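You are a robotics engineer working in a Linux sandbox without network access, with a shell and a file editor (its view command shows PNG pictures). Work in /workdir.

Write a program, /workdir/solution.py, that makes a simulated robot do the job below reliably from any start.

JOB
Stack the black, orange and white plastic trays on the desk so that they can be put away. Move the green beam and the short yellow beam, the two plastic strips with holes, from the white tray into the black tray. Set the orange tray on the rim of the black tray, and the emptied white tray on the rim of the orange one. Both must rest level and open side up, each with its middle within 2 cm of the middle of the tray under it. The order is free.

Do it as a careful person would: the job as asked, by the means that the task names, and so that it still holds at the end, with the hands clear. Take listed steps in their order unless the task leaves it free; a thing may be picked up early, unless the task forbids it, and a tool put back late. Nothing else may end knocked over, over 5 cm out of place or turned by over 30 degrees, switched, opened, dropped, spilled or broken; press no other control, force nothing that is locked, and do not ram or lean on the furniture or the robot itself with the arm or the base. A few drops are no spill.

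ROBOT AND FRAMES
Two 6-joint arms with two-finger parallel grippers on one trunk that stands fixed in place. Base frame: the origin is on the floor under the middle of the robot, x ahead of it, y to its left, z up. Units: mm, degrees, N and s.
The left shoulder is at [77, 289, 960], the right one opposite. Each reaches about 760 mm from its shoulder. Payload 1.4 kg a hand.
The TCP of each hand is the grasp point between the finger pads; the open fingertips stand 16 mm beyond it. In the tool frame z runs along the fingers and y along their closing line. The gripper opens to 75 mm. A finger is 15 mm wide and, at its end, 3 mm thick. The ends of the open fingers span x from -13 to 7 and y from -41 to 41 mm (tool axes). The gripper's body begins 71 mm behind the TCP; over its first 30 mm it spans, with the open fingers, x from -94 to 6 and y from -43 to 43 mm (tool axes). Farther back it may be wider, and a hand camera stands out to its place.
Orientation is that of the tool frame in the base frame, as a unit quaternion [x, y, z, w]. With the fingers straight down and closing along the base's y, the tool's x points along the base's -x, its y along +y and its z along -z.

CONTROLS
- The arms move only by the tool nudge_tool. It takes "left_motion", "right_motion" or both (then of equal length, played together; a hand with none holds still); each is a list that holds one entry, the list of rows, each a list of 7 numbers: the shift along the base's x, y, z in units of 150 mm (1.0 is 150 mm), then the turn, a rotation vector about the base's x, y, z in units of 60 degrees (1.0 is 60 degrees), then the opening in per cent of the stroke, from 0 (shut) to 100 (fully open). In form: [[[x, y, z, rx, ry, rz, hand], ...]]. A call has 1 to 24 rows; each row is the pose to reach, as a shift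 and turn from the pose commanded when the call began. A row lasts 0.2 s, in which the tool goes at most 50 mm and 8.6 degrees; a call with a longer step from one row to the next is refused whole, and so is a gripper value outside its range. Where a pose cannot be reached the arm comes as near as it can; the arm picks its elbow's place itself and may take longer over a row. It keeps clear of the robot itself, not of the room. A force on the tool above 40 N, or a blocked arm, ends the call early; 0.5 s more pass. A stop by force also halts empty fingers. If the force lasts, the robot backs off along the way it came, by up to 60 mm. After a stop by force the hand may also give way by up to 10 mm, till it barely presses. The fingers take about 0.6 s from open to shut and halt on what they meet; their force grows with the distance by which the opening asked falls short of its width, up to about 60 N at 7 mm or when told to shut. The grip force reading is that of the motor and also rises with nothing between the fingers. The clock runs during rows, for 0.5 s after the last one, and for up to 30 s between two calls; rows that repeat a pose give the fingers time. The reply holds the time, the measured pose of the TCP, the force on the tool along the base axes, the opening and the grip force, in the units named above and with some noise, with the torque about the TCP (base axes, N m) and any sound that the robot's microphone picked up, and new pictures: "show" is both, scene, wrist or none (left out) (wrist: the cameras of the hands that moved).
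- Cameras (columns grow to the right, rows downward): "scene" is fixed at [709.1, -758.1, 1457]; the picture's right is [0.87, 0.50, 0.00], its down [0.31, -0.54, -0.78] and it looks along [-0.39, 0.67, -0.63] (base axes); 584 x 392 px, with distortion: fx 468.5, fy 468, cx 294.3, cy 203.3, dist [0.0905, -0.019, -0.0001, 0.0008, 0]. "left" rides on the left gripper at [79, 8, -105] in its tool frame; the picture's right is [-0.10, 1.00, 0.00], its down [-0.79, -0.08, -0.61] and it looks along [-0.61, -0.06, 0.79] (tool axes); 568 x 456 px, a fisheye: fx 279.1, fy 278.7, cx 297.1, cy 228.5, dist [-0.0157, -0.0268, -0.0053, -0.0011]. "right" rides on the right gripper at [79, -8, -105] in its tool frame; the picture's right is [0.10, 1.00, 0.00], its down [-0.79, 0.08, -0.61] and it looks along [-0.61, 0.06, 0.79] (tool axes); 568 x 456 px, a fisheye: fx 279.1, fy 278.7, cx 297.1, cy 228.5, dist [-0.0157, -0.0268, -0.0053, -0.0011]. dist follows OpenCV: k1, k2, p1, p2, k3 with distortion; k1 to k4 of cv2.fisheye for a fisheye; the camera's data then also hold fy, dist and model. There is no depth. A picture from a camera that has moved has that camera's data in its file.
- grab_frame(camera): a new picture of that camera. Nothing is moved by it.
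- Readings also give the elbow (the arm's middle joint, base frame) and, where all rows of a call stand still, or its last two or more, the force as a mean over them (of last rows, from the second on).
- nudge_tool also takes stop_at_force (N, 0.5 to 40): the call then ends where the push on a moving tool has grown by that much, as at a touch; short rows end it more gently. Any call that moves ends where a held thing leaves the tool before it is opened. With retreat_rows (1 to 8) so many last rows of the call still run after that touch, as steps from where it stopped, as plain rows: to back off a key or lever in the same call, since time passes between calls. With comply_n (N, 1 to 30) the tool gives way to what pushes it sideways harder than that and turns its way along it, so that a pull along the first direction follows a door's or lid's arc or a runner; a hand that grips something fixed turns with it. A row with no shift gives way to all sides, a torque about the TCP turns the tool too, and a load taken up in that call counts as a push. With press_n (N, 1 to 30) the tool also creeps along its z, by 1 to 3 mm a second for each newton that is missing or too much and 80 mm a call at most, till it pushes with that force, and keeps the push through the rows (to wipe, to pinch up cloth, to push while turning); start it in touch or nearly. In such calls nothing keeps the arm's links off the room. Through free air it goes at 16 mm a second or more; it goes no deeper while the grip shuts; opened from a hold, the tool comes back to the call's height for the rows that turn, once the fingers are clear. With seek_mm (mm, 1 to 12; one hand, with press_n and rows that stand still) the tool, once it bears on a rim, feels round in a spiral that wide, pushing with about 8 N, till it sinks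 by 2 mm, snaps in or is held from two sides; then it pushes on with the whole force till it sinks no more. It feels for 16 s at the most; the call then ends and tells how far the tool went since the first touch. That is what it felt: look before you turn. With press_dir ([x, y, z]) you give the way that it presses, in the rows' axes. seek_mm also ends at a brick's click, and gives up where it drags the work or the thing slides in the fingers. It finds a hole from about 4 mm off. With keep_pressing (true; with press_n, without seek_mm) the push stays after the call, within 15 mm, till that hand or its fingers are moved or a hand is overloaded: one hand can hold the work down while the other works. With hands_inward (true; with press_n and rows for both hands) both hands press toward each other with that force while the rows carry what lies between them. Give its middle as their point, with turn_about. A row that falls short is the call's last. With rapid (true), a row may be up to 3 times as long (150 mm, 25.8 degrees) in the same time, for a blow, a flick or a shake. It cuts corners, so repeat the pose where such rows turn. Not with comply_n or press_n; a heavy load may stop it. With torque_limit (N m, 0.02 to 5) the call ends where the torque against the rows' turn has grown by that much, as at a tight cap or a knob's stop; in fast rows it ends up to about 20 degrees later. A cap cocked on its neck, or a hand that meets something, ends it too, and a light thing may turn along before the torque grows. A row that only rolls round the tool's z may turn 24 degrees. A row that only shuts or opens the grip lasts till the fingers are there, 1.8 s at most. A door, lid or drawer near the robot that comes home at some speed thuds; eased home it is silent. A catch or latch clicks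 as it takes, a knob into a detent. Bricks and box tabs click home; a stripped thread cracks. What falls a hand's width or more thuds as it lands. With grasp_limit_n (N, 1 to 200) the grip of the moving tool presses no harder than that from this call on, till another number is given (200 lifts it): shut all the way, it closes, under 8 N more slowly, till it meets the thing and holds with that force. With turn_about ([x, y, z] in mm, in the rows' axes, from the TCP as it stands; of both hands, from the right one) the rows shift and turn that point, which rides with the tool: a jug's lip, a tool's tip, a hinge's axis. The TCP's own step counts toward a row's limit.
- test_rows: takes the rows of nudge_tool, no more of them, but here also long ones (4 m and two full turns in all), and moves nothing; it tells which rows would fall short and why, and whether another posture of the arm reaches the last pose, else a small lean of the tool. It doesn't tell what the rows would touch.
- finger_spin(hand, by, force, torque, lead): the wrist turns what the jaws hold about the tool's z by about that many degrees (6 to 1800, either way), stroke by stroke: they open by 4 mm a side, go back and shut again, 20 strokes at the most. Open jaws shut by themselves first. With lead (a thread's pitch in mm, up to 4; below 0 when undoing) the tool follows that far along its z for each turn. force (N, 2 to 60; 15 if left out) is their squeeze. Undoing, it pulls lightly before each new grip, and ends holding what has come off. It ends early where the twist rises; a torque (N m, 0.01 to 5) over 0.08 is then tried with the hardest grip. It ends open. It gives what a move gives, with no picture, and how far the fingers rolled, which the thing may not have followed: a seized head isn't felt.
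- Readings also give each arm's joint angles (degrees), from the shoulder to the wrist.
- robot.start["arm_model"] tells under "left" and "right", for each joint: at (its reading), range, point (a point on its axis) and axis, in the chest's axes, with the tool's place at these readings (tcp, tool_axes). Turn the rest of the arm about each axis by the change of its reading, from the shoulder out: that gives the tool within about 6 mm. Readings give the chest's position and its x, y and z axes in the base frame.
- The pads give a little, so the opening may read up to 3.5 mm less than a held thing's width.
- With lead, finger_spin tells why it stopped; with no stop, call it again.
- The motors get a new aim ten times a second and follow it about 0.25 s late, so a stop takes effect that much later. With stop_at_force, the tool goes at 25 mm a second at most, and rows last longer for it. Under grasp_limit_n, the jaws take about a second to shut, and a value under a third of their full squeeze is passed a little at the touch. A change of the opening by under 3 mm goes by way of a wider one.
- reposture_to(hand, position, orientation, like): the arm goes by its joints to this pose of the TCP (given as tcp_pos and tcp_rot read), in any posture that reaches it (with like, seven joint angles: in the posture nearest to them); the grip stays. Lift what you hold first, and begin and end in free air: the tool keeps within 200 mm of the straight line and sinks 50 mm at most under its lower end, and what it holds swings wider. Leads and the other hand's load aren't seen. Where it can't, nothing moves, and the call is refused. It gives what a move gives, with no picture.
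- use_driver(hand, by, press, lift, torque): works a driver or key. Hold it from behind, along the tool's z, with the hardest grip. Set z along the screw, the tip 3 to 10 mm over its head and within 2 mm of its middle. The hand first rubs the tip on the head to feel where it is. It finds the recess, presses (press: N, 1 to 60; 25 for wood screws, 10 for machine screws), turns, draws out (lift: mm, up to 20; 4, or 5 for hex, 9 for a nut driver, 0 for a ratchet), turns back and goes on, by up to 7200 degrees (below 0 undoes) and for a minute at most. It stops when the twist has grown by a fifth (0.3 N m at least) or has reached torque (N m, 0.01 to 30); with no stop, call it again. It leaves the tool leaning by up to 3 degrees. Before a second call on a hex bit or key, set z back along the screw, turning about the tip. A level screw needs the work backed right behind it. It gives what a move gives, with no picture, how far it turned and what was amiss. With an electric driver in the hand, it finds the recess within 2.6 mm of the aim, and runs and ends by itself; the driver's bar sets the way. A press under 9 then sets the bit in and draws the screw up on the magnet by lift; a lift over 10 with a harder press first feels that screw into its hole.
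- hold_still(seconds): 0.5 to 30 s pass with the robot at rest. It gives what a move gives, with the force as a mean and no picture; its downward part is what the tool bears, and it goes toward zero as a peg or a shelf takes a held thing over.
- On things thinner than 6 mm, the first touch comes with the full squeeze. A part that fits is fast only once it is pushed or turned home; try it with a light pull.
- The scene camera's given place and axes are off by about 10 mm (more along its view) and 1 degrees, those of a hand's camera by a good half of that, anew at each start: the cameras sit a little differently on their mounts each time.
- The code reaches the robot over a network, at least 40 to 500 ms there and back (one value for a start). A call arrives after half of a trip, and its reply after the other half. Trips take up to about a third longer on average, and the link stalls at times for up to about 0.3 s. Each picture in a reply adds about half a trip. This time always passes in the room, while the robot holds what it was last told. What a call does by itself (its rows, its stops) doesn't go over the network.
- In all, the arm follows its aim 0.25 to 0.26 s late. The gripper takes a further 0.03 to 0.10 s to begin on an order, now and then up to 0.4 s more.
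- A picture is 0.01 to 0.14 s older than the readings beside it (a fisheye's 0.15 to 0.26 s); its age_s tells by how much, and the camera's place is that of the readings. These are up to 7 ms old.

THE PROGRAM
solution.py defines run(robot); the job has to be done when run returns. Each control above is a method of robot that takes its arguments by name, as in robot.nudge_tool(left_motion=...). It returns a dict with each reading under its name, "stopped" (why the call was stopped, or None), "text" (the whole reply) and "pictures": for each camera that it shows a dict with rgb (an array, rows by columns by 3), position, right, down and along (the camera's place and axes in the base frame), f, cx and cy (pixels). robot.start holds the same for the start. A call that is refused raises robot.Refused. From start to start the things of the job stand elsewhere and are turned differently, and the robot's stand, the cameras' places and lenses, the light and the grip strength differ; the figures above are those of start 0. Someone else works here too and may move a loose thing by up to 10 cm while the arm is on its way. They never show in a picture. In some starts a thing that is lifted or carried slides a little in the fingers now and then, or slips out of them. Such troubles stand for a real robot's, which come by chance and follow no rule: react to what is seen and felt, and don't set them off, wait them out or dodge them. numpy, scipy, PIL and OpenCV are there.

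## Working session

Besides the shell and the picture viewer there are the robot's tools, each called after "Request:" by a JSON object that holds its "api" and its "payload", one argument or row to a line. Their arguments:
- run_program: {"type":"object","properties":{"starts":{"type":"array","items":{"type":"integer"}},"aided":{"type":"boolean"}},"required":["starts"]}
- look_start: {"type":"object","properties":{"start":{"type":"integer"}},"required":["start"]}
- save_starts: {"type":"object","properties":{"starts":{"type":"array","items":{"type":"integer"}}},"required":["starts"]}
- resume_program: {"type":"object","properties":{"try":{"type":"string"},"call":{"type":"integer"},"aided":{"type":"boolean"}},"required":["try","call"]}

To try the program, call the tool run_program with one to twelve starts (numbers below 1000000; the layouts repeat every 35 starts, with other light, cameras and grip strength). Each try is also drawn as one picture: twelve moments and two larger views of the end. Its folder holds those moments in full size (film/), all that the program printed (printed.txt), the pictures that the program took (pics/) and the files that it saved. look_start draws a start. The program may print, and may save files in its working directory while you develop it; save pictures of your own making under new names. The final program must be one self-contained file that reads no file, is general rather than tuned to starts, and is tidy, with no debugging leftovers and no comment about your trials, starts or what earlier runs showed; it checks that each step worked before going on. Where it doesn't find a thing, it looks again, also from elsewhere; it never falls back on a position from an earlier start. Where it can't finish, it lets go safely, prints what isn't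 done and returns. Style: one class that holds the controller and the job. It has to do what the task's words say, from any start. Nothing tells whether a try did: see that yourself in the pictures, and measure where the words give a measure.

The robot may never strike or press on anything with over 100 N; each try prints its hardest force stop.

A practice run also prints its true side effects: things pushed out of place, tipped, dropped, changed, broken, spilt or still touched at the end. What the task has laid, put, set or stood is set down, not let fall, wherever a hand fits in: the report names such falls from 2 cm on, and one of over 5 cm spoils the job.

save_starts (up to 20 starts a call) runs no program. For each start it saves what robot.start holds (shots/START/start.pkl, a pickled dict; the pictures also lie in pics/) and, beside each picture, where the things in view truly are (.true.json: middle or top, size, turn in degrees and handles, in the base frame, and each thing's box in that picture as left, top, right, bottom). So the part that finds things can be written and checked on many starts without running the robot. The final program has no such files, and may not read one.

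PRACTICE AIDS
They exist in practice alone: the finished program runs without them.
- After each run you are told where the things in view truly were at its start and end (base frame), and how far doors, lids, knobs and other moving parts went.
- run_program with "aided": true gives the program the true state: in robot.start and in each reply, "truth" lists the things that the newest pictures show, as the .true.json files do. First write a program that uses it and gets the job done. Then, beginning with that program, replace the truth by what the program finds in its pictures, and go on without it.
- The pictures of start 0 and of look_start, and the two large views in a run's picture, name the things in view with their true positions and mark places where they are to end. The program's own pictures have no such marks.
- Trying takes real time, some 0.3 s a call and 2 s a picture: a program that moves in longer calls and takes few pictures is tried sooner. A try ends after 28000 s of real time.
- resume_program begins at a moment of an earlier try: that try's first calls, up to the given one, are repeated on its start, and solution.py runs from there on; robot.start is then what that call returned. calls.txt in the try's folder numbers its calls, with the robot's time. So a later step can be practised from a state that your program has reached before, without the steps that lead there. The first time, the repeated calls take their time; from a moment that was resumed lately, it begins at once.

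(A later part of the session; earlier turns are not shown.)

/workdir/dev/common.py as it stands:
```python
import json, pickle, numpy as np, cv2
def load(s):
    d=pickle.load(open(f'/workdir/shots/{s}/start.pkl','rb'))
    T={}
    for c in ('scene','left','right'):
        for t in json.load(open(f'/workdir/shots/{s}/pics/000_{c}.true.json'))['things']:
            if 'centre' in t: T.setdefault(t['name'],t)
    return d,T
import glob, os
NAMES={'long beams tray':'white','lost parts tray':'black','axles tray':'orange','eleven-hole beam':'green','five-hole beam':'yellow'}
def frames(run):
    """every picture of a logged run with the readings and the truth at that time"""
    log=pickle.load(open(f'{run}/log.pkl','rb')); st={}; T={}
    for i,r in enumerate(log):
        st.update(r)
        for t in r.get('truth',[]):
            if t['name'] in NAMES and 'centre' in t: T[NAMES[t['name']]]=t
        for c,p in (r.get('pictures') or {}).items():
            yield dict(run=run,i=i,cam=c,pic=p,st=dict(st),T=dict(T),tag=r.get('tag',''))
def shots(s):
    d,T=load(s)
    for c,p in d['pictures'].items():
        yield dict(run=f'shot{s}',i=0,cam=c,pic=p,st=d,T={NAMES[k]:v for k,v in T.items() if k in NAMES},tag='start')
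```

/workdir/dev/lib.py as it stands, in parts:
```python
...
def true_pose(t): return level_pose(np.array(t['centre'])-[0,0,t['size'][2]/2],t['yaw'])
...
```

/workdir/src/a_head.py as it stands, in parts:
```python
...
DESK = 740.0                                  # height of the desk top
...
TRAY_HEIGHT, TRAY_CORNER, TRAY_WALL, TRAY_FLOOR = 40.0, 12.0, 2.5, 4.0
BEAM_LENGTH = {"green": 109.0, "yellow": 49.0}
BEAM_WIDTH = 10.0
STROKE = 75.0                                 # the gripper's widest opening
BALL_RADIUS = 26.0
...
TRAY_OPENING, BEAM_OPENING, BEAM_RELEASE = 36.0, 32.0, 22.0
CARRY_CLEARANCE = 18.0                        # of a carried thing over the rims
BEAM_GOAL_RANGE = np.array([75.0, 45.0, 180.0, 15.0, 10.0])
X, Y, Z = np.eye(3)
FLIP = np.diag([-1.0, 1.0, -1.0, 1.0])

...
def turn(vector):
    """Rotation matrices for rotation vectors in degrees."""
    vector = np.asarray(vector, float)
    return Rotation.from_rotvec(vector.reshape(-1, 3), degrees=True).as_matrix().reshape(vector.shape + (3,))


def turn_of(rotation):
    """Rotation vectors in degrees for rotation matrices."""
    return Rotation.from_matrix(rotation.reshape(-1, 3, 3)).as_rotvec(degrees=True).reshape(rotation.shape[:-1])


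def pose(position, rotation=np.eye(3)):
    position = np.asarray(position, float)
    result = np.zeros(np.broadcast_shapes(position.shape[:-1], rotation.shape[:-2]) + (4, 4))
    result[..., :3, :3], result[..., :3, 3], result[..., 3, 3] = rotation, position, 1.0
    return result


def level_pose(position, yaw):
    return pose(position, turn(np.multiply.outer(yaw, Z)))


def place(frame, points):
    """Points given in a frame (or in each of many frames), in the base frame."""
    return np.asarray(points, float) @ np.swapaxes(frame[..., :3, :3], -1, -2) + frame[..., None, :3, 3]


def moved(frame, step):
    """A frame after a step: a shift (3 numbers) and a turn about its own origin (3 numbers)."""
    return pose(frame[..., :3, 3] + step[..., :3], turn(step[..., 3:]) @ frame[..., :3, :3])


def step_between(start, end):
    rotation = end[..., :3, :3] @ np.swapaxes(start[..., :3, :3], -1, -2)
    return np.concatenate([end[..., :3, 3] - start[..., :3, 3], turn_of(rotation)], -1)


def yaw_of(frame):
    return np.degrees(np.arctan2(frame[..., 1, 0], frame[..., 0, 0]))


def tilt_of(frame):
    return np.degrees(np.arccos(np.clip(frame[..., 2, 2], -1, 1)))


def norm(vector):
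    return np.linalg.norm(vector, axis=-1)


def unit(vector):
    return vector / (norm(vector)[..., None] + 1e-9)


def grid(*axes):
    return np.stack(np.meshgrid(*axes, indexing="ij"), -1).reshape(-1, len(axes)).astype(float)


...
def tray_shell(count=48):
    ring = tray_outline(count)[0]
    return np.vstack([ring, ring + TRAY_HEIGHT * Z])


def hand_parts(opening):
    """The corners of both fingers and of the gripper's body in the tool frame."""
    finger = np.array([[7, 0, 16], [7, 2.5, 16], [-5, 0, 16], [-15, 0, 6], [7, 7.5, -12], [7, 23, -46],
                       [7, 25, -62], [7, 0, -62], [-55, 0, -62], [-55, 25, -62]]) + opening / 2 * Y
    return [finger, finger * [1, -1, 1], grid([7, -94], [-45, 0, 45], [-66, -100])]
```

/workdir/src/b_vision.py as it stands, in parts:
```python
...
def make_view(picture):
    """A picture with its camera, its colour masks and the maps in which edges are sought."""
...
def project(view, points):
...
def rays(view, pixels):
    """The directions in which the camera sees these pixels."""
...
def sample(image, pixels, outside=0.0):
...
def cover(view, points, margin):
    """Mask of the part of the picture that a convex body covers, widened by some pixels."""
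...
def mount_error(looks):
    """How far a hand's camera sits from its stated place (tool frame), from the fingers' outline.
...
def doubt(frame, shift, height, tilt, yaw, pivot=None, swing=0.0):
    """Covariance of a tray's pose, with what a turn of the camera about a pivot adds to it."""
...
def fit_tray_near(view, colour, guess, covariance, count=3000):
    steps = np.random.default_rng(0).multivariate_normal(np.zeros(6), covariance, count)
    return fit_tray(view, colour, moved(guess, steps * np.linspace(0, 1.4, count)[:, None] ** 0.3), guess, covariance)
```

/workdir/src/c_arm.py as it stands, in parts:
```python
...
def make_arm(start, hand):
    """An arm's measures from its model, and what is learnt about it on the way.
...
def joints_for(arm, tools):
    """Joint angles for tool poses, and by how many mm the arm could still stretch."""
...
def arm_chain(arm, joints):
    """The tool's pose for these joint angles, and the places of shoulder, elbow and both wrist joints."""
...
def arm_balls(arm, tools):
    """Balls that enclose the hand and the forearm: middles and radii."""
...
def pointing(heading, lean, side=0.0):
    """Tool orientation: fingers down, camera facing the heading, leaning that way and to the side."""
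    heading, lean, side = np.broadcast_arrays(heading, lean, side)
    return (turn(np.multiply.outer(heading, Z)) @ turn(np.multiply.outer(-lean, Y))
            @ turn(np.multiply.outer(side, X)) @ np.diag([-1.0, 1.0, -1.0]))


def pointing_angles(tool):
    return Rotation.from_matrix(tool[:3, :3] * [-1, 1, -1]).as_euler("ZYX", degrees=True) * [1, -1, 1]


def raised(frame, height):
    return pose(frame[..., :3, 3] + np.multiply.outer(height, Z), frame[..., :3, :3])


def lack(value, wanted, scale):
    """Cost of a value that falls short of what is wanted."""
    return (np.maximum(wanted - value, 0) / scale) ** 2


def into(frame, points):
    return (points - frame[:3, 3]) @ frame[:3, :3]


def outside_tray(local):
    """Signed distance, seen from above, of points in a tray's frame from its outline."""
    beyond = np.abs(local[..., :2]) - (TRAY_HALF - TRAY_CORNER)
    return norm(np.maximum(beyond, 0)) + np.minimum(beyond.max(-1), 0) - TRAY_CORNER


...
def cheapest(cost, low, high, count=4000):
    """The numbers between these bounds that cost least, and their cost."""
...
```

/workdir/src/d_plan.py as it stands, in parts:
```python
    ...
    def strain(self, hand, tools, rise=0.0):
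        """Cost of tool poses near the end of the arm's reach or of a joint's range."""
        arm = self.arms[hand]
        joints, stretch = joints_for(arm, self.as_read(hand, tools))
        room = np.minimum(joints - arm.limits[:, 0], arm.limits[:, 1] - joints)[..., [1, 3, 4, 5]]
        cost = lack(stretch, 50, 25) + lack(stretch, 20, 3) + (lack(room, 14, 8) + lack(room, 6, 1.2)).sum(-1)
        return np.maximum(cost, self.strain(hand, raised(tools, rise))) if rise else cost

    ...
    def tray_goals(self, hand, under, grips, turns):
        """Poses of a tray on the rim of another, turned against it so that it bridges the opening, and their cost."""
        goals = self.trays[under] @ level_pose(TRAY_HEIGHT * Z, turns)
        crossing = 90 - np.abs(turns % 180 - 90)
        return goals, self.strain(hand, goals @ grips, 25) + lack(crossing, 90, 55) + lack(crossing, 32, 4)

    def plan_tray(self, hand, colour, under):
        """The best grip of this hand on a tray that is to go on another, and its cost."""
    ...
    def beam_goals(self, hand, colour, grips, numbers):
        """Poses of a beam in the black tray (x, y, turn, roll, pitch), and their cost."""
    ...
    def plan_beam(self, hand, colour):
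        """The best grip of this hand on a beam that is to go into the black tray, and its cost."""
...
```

```bash
cd /workdir; cat > src/d0_class.py <<'E'
class TrayStacker:
    """Drives both arms, keeps track of the things on the desk and does the job.

    A step that goes wrong raises RuntimeError; the job then looks at the desk anew and tries again."""

    def __init__(self, robot):
        self.robot = robot
        self.trays, self.beams, self.ball = {}, {}, None
        self.scene = pose(np.zeros(3))        # correction of the scene camera's stated pose
        self.arms = {hand: make_arm(robot.start, hand) for hand in HANDS}
        self.read(robot.start)
        for hand, arm in self.arms.items():
            view = make_view(robot.start["pictures"][hand])
            arm.command, arm.opening, arm.lag = arm.reading, STROKE, JOINT_LAG.copy()
            arm.twist, arm.lift, arm.known = np.eye(3), 0.0, False
            arm.stated_mount = np.linalg.inv(arm.reading) @ view.camera
            arm.finger_looks, arm.mount = [], arm.stated_mount
            arm.load = None
            self.calibrate(hand, view)

    # ------------------------------------------------------------ moving

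    def read(self, reply):
        for hand, arm in self.arms.items():
            arm.reading = pose(reply[f"{hand}_tcp_pos"], Rotation.from_quat(reply[f"{hand}_tcp_rot"]).as_matrix())
            arm.width = reply[f"{hand}_grip_width"]

    def tool(self, hand):
        """The hand's true pose: its reading with the error that the camera has shown."""
        arm = self.arms[hand]
        return pose(arm.reading[:3, 3] + arm.lift * Z, arm.reading[:3, :3] @ arm.twist)

    def as_read(self, hand, tools):
        arm = self.arms[hand]
        return pose(tools[..., :3, 3] - arm.lift * Z, tools[..., :3, :3] @ arm.twist.T)

    def play(self, hand, commands):
        """Send commanded poses to an arm, in rows and calls of the allowed length."""
        arm = self.arms[hand]
        rows, last = [], arm.command
        for command in commands:
            step = step_between(last, command)
            count = int(max(norm(step[:3]) / 45, norm(step[3:]) / 7)) + 1
            rows += [moved(last, step * (i + 1) / count) for i in range(count)]
            last = command
        for part in np.array_split(np.array(rows), -(-len(rows) // 24)):
            steps = step_between(arm.command, part) / [150, 150, 150, 60, 60, 60]
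            motion = np.c_[steps, np.full(len(part), 100 * arm.opening / STROKE)].tolist()
            reply = self.robot.nudge_tool(**{f"{hand}_motion": [motion]})
            self.read(reply)
            arm.command = arm.reading if reply["stopped"] else part[-1]
            if reply["stopped"]:
                raise RuntimeError(f"the {hand} arm was stopped: {reply['stopped']}")

    def move(self, hand, *goals, pace=1.0, pivot=np.zeros(3), touching=False):
        """Go through these true poses, a point of the tool in straight lines, leading each joint by its friction."""
        arm = self.arms[hand]
        path = [self.tool(hand)]
        for goal in goals:
            ends = np.array([np.r_[place(tool, [pivot])[0], pointing_angles(tool)] for tool in (path[-1], goal)])
            change = ends[1] - ends[0]
            count = int(max(norm(change[:3]) / 26, norm(change[3:]) / 5.2) / pace) + 2
            shares = np.arange(1, count + 1) / count
            for at in ends[0] + np.outer(shares - 0.08 * np.sin(2 * np.pi * shares), change):
                rotation = pointing(*at[3:])
                path.append(pose(at[:3] - rotation @ pivot, rotation))
        joints = np.clip(joints_for(arm, self.as_read(hand, np.array(path)))[0], *(arm.limits + [2, -2]).T)
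        lead = joints_for(arm, arm.command)[0] - joints[0]
        aims = []
        for before, after in zip(joints, joints[1:]):
            lead = np.clip(lead + 8 * (after - before), *arm.lag)
            aims.append(after + lead)
        self.play(hand, arm_chain(arm, np.array(aims + aims[-1:]))[0])
        if not touching:
            missed = np.clip(joints[-1] - joints_for(arm, arm.reading)[0], -1, 1)
            lag = arm.lag + 0.4 * missed * (lead == arm.lag) + 0.15 * missed
            arm.lag = np.sort(np.clip(lag, JOINT_LAG - 1.2, JOINT_LAG + 1.2), 0)

    def set_opening(self, hand, opening):
        arm = self.arms[hand]
        arm.opening = opening
        self.play(hand, [arm.command] * 2)

    def travel(self, hand, goal, opening):
        """Take the empty hand to a pose, over the top of everything on the desk."""
        start = self.tool(hand)
        top = max([tray[2, 3] + TRAY_HEIGHT for tray in self.trays.values()] + [DESK + 2 * BALL_RADIUS])
        if start[2, 3] < top + 30:
            self.move(hand, raised(start, top + 40 - start[2, 3]))
        self.arms[hand].opening = opening
        self.make_way(hand, goal)
        if goal[2, 3] < top + 25:
            self.move(hand, raised(goal, top + 40 - goal[2, 3]), goal)
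        else:
            self.move(hand, goal)

    def make_way(self, hand, goal):
        """Send the other arm aside if it stands where this one is going."""
        other = OTHER[hand]
        balls = self.swept(hand, [self.tool(hand), goal])
        if self.gap_to(balls, other, self.tool(other)) < 35 and norm(self.tool(other)[:3, 3] - PARKED[other][:3, 3]) > 40:
            self.park(other)

    def park(self, hand):
        self.travel(hand, PARKED[hand], STROKE)

    def swept(self, hand, tools):
        """Balls that enclose an arm on its way through these poses."""
        middles, radii = arm_balls(self.arms[hand], np.array(tools))
        middles = np.concatenate([np.linspace(a, b, 4) for a, b in zip(middles, middles[1:])] + [middles[-1:]])
        return middles.reshape(-1, 3), np.tile(radii, len(middles))

    def gap_to(self, balls, hand, tools):
        middles, radii = arm_balls(self.arms[hand], tools)
        return (norm(middles[..., None, :] - balls[0]) - radii[:, None] - balls[1]).min((-1, -2))

    # ------------------------------------------------------------ looking

    def calibrate(self, hand, view):
        """Find the camera's true seat on the hand from where it sees the fingers."""
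        arm = self.arms[hand]
        arm.finger_looks.append((view, view.camera @ np.linalg.inv(arm.stated_mount), arm.width))
        arm.mount = pose(mount_error(arm.finger_looks)) @ arm.stated_mount
        arm.outlook = SimpleNamespace(**{**vars(view), "camera": arm.mount})
        for part in hand_parts(STROKE):
            arm.outlook.hidden = arm.outlook.hidden | cover(arm.outlook, part, 10)

    def look(self, camera):
        """A new view, with its camera's pose corrected and the robot's hands masked."""
        view = make_view(self.robot.grab_frame(camera=camera)["pictures"][camera])
        view.hand = camera if camera in HANDS else None
        if view.hand:
            arm = self.arms[camera]
            arm.reading = view.camera @ np.linalg.inv(arm.stated_mount)
            if arm.width > 30 and len(arm.finger_looks) < 3:
                self.calibrate(camera, SimpleNamespace(**vars(view)))
            view.camera = self.tool(camera) @ arm.mount
        else:
            view.camera = self.scene @ view.camera
        for hand, arm in self.arms.items():
            for part in hand_parts(arm.width):
                view.hidden = view.hidden | cover(view, place(self.tool(hand), part), 3 if hand == camera else 6)
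        return view

    def behind(self, view, colour):
        """The view with what the trays on top of this one cover masked."""
        masked = SimpleNamespace(**vars(view))
        for other, tray in self.trays.items():
            if other != colour and colour in self.trays and tray[2, 3] > self.trays[colour][2, 3] + 8:
                masked.hidden = masked.hidden | cover(view, place(tray, tray_shell()), 3)
        return masked

    def register(self, view, colour):
        """Find a tray that stands level at a known height, and from it the error of the camera's pose.

        Returns whether it was found."""
        arm, guess = self.arms.get(view.hand), self.trays[colour]
        pivot = self.tool(view.hand)[:3, 3] if arm else guess[:3, 3]
        swing = 0.7 if not arm else 1.8 if arm.known else 3.5
        masked = self.behind(view, colour)
        fit = None
        for shift, yaw in ((9, 2), (50, 7)):
            wider = fit_tray_near(masked, colour, guess, doubt(guess, shift, 6, 0.1, yaw, pivot, swing))
            if wider and wider.in_view > 0.25 and (not fit or wider.score > fit.score + 0.03):
                fit = wider
            if fit and fit.score > GOOD_FIT[colour]:
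                break
        if not fit or fit.score < FAIR_FIT[colour]:
            return False
        rotation = turn(np.degrees(np.cross(fit.pose[:3, 2], Z)))
        if norm(fit.pose[:2, 3] - guess[:2, 3]) < 30:
            left = (yaw_of(guess) - yaw_of(pose(pivot, rotation) @ fit.pose) + 90) % 180 - 90
            rotation = turn(left * (0.4 if not arm or arm.known else 1.0) * Z) @ rotation
        mend = pose(pivot - rotation @ pivot, rotation)
        lift = guess[2, 3] - (mend @ fit.pose)[2, 3]
        mend = raised(mend, lift)
        if arm:
            arm.twist = arm.reading[:3, :3].T @ rotation @ arm.reading[:3, :3] @ arm.twist
            arm.lift, arm.known = arm.lift + lift, True
        else:
            self.scene = mend @ self.scene
        view.camera = mend @ view.camera
        found = mend @ fit.pose
        self.trays[colour] = level_pose(found[:3, 3], yaw_of(found))
        return True

    def search_desk(self, view, colour):
        """Look for a tray that stands anywhere on the desk; returns the fit."""
        spots = grid(np.arange(*DESK_AREA[0], 12), np.arange(*DESK_AREA[1], 12), [DESK])
        spots = spots[sample(view.colours[colour] & (view.hidden == 0), project(view, spots + 20 * Z)) > 0.5]
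        if not len(spots):
            return None
        seeds = level_pose(spots[:, None], np.arange(0, 180, 12.0)).reshape(-1, 4, 4)
        slack = 2.0 if view.hand else 0.7
        return fit_tray(view, colour, seeds, None, doubt(seeds[0], 15, 6, slack, 10))

    def find_beam(self, view, colour):
        """Find a beam that lies in a tray or on the desk; returns whether it was found."""
        length = BEAM_LENGTH[colour]
        mask = np.uint8(view.colours[colour] & (view.hidden == 0))
        count, labels = cv2.connectedComponents(cv2.dilate(mask, np.ones((3, 3), np.uint8)))
        floors = sorted(self.trays.values(), key=lambda tray: -tray[2, 3])
        best = None
        for label in np.nonzero(np.bincount((labels * mask).ravel(), minlength=count)[1:] >= 12)[0] + 1:
            sights = rays(view, np.argwhere((labels == label) & (mask > 0))[:, ::-1].astype(float))
            if sights[:, 2].max() > -0.1:
                continue
            for tray in floors + [None]:
                floor = DESK if tray is None else tray[2, 3] + TRAY_FLOOR
                eye = view.camera[:3, 3]
                points = eye + sights * ((floor + BEAM_WIDTH / 2 - eye[2]) / sights[:, 2:])
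                if tray is None or outside_tray(into(tray, points.mean(0))) < 0:
                    break
            flat = points[:, :2] - points[:, :2].mean(0)
            along = np.r_[np.linalg.eigh(flat.T @ flat)[1][:, 1], 0]
            across = np.cross(Z, along)
            ends, sides = np.percentile(points @ along, [0.5, 99.5]), np.percentile(points @ across, [3, 97])
            parallax = BEAM_WIDTH * 0.8 * abs(sights.mean(0) @ np.c_[along, across]) / -sights[:, 2].mean()
            seen, width = np.r_[np.diff(ends), np.diff(sides)] - parallax
            middle = ends.mean() * along + sides.mean() * across + floor * Z
            if not (0.4 * length < seen < length + 20 and 2 < width < 17 and seen > 1.8 * width
                    and (middle[:2] > DESK_AREA[:, 0]).all() and (middle[:2] < DESK_AREA[:, 1]).all()):
                continue
            if colour in self.beams and seen < length - 6:
                slack = (length - seen) / 2
                middle += along * np.clip((self.beams[colour][:3, 3] - middle) @ along, -slack, slack)
            misfit = abs(seen - length) / length + abs(width - BEAM_WIDTH) / 20
            if best is None or misfit < best[0]:
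                heading = np.degrees(np.arctan2(along[1], along[0]))
                former = yaw_of(self.beams[colour]) if colour in self.beams else 0.0
                best = misfit, level_pose(middle, former + (heading - former + 90) % 180 - 90)
        if best:
            self.beams[colour] = best[1]
        return best is not None

    def viewpoint(self, hand, target, elevation, distance, balls=None, near=None):
        """A pose from which the hand's camera sees a tray whole, past some balls and clear of them."""
        arm = self.arms[hand]
        middle = target[:3, 3] + 20 * Z
        points = place(target, tray_shell(10))
        top = max([tray[2, 3] + TRAY_HEIGHT for tray in self.trays.values()] + [DESK + 2 * BALL_RADIUS])
        radial = yaw_of(pose(np.zeros(3), np.c_[middle - arm.base, Y, Z]))
        near = self.tool(hand) if near is None else near

        def poses(numbers):
            bearing, steep, away, aside, lean = numbers.T
            eye = middle - away[:, None] * (turn(np.outer(bearing, Z)) @ turn(np.outer(steep, Y)))[..., 0]
            rotation = pointing(bearing + aside, lean)
            return pose(eye - rotation @ arm.mount[:3, 3], rotation)

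        def cost(numbers):
            tools = poses(numbers)
            pixels = project(arm.outlook, place(np.linalg.inv(tools), points))
            total = 25 * sample(arm.outlook.hidden, pixels, 1.0).mean(1)
            total += lack(-norm(pixels - arm.outlook.centre).max(1), -200, 50)
            total += ((numbers[:, 1] - elevation) / 12) ** 2 + ((numbers[:, 2] - distance) / 60) ** 2
            total += self.strain(hand, tools) + lack(tools[:, 2, 3], top + 45, 8)
            total += (np.abs(yaw_of(tools @ FLIP) - yaw_of(near @ FLIP)) / 120) ** 2
            if balls is not None:
                total += lack(self.gap_to(balls, hand, tools), 60, 12)
                eyes = place(tools, [arm.mount[:3, 3]])
                sights, offsets = points - eyes, balls[0][-12:] - eyes
                depth = np.clip(offsets @ np.swapaxes(unit(sights), 1, 2), 0, norm(sights)[:, None])
                miss = norm(offsets[:, :, None] - depth[..., None] * unit(sights)[:, None])
                total += 8 * (miss < 0.8 * balls[1][-12:, None]).any(1).mean(1)
            return total

        numbers, _ = cheapest(cost, [radial - 100, 22, 190, -35, 0], [radial + 100, 80, 480, 35, 50], 1500)
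        return poses(numbers[None])[0]

E
cat > src/e_job.py <<'E'
    # ------------------------------------------------------------ the job

    def survey(self):
        view = self.look("scene")
        for colour in ("orange", "black", "white"):
            fit = self.search_desk(view, colour)
            if not fit or fit.score < FAIR_FIT[colour]:
                raise RuntimeError(f"the {colour} tray is not to be seen")
            self.trays[colour] = level_pose([*fit.pose[:2, 3], DESK], yaw_of(fit.pose))
        for colour in BEAM_LENGTH:
            self.find_beam(view, colour)

    def refit(self, view, colour):
        """Update the pose of a level tray from a view whose camera is known well."""
        guess = self.trays[colour]
        fit = fit_tray_near(self.behind(view, colour), colour, guess, doubt(guess, 15, 2, 0.7, 3), 1000)
        if fit and fit.in_view > 0.35 and fit.score > GOOD_FIT[colour]:
            self.trays[colour] = level_pose([*fit.pose[:2, 3], guess[2, 3]], yaw_of(fit.pose))

    def observe(self, hand, colour):
        """Look at a standing tray with a hand's camera; it has to be found."""
        view = self.look(hand)
        if not self.register(view, colour):
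            raise RuntimeError(f"the {colour} tray is not where it was")
        return view

    def inspect(self, hand, colour, near=None):
        """Look at a tray from above, and at its neighbours."""
        self.travel(hand, self.viewpoint(hand, self.trays[colour], 62, 230, near=near), STROKE)
        view = self.observe(hand, colour)
        for other in self.trays:
            if other != colour:
                self.refit(view, other)
        return view

    def approach(self, hand, aim, heights, tolerance):
        """Come down on a pose by stages. aim() looks anew and gives that pose; tolerance is the last stage's."""
        planned = aim(False)
        for stage, height in enumerate(heights):
            for _ in range(3):
                goal = aim(True)
                if norm(goal[:3, 3] - planned[:3, 3]) > 35:
                    raise RuntimeError("the thing has been moved")
                miss = step_between(self.tool(hand), raised(goal, height))
                last = stage == len(heights) - 1
                if abs(miss[:3] @ goal[:3, 1]) < (tolerance if last else 9) and norm(miss[:3]) < (7 if last else 15):
                    break
                self.move(hand, raised(goal, height), pace=0.5)
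            if not last:
                self.move(hand, raised(goal, height), raised(goal, heights[stage + 1]), pace=0.5)
        return goal

    def move_beam(self, colour):
        hand = "right"
        view = self.inspect(hand, "white")
        for other in BEAM_LENGTH:
            self.find_beam(view, other)
        grip, cost = self.plan_beam(hand, colour)
        self.travel(hand, raised(self.beams[colour] @ grip, 52), BEAM_OPENING)

        def aim(anew):
            if anew and not self.find_beam(self.observe(hand, "white"), colour):
                raise RuntimeError(f"the {colour} beam is not to be seen")
            return self.beams[colour] @ grip

        goal = self.approach(hand, aim, (52, 10), 3.5)
        self.move(hand, goal, pace=0.3, touching=True)
        self.set_opening(hand, 0)
        self.look(hand)
        heading, lean, _ = pointing_angles(grip)
        grip = pose(grip[:3, 3] * [1, 0, 1], pointing(heading, lean))
        numbers, _ = cheapest(lambda n: self.beam_goals(hand, colour, grip, n)[1], -BEAM_GOAL_RANGE, BEAM_GOAL_RANGE)
        goal = self.beam_goals(hand, colour, grip, numbers[None])[0][0] @ grip
        rise = TRAY_HEIGHT + CARRY_CLEARANCE - TRAY_FLOOR
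        self.make_way(hand, goal)
        self.move(hand, raised(self.tool(hand), rise), pace=0.6)
        self.move(hand, raised(goal, rise))

        def aim(anew):
            if anew:
                self.observe(hand, "black")
            return self.beam_goals(hand, colour, grip, numbers[None])[0][0] @ grip

        goal = self.approach(hand, aim, (rise, 12), 6)
        self.move(hand, raised(goal, -2), pace=0.3, touching=True)
        self.set_opening(hand, BEAM_RELEASE)
        self.beams[colour] = goal @ np.linalg.inv(grip)
        self.move(hand, raised(self.tool(hand), rise + 10), pace=0.6)
        self.find_beam(self.observe(hand, "black"), colour)

    def stack(self, colour, under):
        hand = "left" if colour == "orange" else "right"
        other = OTHER[hand]
        self.inspect(hand, colour)
        grip, cost = self.plan_tray(hand, colour, under)
        self.travel(hand, raised(self.trays[colour] @ grip, 45), TRAY_OPENING)

        def aim(anew):
            if anew:
                self.observe(hand, colour)
            return self.trays[colour] @ grip

        turns, _ = cheapest(lambda n: self.tray_goals(hand, under, grip, n[:, 0])[1], [-180], [180], 200)
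        goal = self.tray_goals(hand, under, grip, turns)[0][0]
        balls = self.swept(hand, [self.tool(hand), goal @ grip])
        self.travel(other, self.viewpoint(other, self.trays[under], 40, 300, balls), STROKE)
        self.observe(other, under)
        self.approach(hand, aim, (45, 0), 3)
        self.set_opening(hand, 0)
        self.look(hand)
        goal = self.tray_goals(hand, under, grip, turns)[0][0]
        pivot = np.linalg.inv(grip)[:3, 3]
        self.move(hand, raised(self.trays[colour] @ grip, goal[2, 3] + CARRY_CLEARANCE - self.trays[colour][2, 3]), pace=0.6)
        self.look(hand)
        self.move(hand, raised(goal @ grip, CARRY_CLEARANCE), pivot=pivot)
        self.look(hand)
        self.look("scene")
        for height in (CARRY_CLEARANCE, 8, -3, None):
            view = self.look(other)
            guess = self.tool(hand) @ np.linalg.inv(grip)
            fit = fit_tray_near(view, colour, guess, doubt(guess, 12, 7, 3, 4))
            self.trays[colour] = fit.pose
            self.refit(view, under)
            grip = np.linalg.inv(fit.pose) @ self.tool(hand)
            goal = self.tray_goals(hand, under, grip, turns)[0][0]
            note("held", fit.score, step_between(goal, fit.pose))
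            if height is not None:
                self.move(hand, raised(goal @ grip, height), pace=0.3, touching=height < 5)
        self.set_opening(hand, TRAY_OPENING)
        self.trays[colour] = goal
        self.move(hand, raised(self.tool(hand), 55), pace=0.6)
        self.look(other)

    def run(self):
        self.survey()
        for colour in BEAM_LENGTH:
            self.retry(self.move_beam, colour)
        self.retry(self.stack, "orange", "black")
        self.retry(self.stack, "white", "orange")
        for hand in HANDS:
            self.park(hand)

    def retry(self, step, *what):
        for _ in range(2):
            try:
                return step(*what)
            except RuntimeError as trouble:
                print(trouble)
                if "moved" not in str(trouble):
                    self.look("scene")
                    raise


def run(robot):
    TrayStacker(robot).run()
E
python3 - <<'E'
s=open('/workdir/src/a_head.py').read()
s=s.replace('''X, Y, Z = np.eye(3)
''','''DESK_AREA = np.array([[330.0, 780.0], [-480.0, 580.0]])   # x and y within which things are sought
GOOD_FIT = {"white": 0.62, "orange": 0.52, "black": 0.52}
FAIR_FIT = {"white": 0.5, "orange": 0.4, "black": 0.4}
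HANDS = ("left", "right")
OTHER = {"left": "right", "right": "left"}
JOINT_LAG = np.array([[-0.2, -0.8, -0.65, -0.38, -0.3, -0.35], [0.2, 0.8, 0.25, 0.38, 0.3, 0.35]])
X, Y, Z = np.eye(3)
''')
open('/workdir/src/a_head.py','w').write(s)
s=open('/workdir/src/c_arm.py').read()
s+='''PARKED = {"left": pose([330, 350, 930], pointing(0, 10)), "right": pose([330, -350, 930], pointing(0, 10))}


'''
open('/workdir/src/c_arm.py','w').write(s)
E
cat > dev/tail.py <<'E'


# ======== development only ========
import pickle as _pk, traceback as _tb, time as _tm
_LOG=[]; _TXT=[]
np.set_printoptions(precision=1,suppress=True,linewidth=200)
def note(*a): _TXT.append('  '+' '.join('%.2f'%x if isinstance(x,float) else str(x) for x in a))
class _Proxy:
    def __init__(s,r): s._r=r; s.start=r.start; s.Refused=r.Refused; s.n=0; _LOG.append(dict(r.start))
    def __getattr__(s,n):
        f=getattr(s._r,n)
        def g(**k):
            r=f(**k); s.n+=1; d=dict(r); d['call']=n; d['args']=k; _LOG.append(d)
            if n=='grab_frame': _TXT.append(f"[{s.n}] look {k['camera']}")
            elif 'time_s' in r:
                h='left' if 'left_motion' in k else 'right'
                _TXT.append(f"[{s.n}] t={r['time_s']} {h} rows={len(k.get(h+'_motion',[[]])[0])} p={r[h+'_tcp_pos']} F={r[h+'_contact_force']} w={r[h+'_grip_width']}"+(f" STOP {r['stopped']}" if r['stopped'] else ''))
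            return r
        return g
def _wrap(name,after):
    f=getattr(TrayStacker,name)
    def g(self,*a,**k):
        r=f(self,*a,**k); after(self,r,*a,**k); return r
    setattr(TrayStacker,name,g)
def _p(T): return np.r_[T[:3,3],yaw_of(T)]
_wrap('move',lambda s,r,h,*g,**k: note('miss',step_between(s.tool(h),g[-1]),'ang',pointing_angles(g[-1])))
_wrap('register',lambda s,r,v,c: note('register',c,r,_p(s.trays[c]),*(['twist',turn_of(s.arms[v.hand].twist),'lift',float(s.arms[v.hand].lift)] if v.hand else [])))
_wrap('find_beam',lambda s,r,v,c: note('beam',c,r,_p(s.beams[c]) if c in s.beams else None))
_wrap('plan_beam',lambda s,r,*a: note('plan',*a,r[0][:3,3],pointing_angles(r[0]),float(r[1])))
_wrap('plan_tray',lambda s,r,*a: note('plan',*a,r[0][:3,3],pointing_angles(r[0]),float(r[1])))
_fit=fit_tray
def fit_tray(view,colour,*a):
    r=_fit(view,colour,*a)
    note('fit',colour,*([float(r.score),float(r.in_view),_p(r.pose),'tilt %.1f'%tilt_of(r.pose),r.spread] if r else [None]))
    if r: _LOG[-1].setdefault('fits',[]).append((colour,r.pose,view.camera.copy(),r.score,np.packbits(view.hidden)))
    return r
_print=print
def print(*a): _print(*a); _TXT.append('PRINT '+' '.join(map(str,a)))
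_run=run
def run(robot):
    t0=_tm.process_time()
    try: _run(_Proxy(robot))
    except Exception: _TXT.append(_tb.format_exc()); _print(_tb.format_exc()[-400:])
    finally:
        _TXT.append('cpu %.0f'%(_tm.process_time()-t0))
        _pk.dump(_LOG,open('log.pkl','wb')); open('trace.txt','w').write('\n'.join(_TXT)+'\n')
E
cat > build.sh <<'E'
#!/bin/bash
cd /workdir
cat src/a_head.py src/b_vision.py src/c_arm.py src/d0_class.py src/d_plan.py src/e_job.py > solution.py
[ "$1" = final ] || cat dev/tail.py >> solution.py
python3 -m py_compile solution.py && wc -l solution.py
E
chmod +x build.sh; ./build.sh
cat > dev/t6.py <<'E'
import sys; sys.path.insert(0,'/workdir/dev')
from common import *; import time
exec(open('/workdir/solution.py').read())
from lib import true_pose
class R:
    Refused=Exception
    def grab_frame(s,camera): return s.start
for s in range(35):
    d,T=load(s); T={NAMES[k]:true_pose(v) for k,v in T.items() if k in NAMES}
    r=R(); r.start=d; c=TrayStacker(r); v=c.look('scene'); out='%2d'%s; t0=time.time()
    for col in ('orange','black','white'):
        f=c.search_desk(v,col); c.trays[col]=f.pose
        out+=' | %s %.2f %.2f %3d %3d %3d %3d'%(col[0],f.score,f.in_view,*(f.pose[:3,3]-T[col][:3,3]),(yaw_of(f.pose)-yaw_of(T[col])+90)%180-90)
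    for b in BEAM_LENGTH:
        out+=' | %3d %3d'%tuple((c.beams[b]-T[b])[:2,3]) if c.find_beam(v,b) else ' | none'
    _print(out,'%.1fs'%(time.time()-t0),flush=True)
E
python3 dev/t6.py
```

```text
1008 solution.pyTraceback (most recent call last):
  File "/workdir/dev/t6.py", line 12, in <module>
    f=c.search_desk(v,col); c.trays[col]=f.pose
  File "<string>", line 639, in search_desk
  File "<string>", line 997, in fit_tray
IndexError: list index out of range
```

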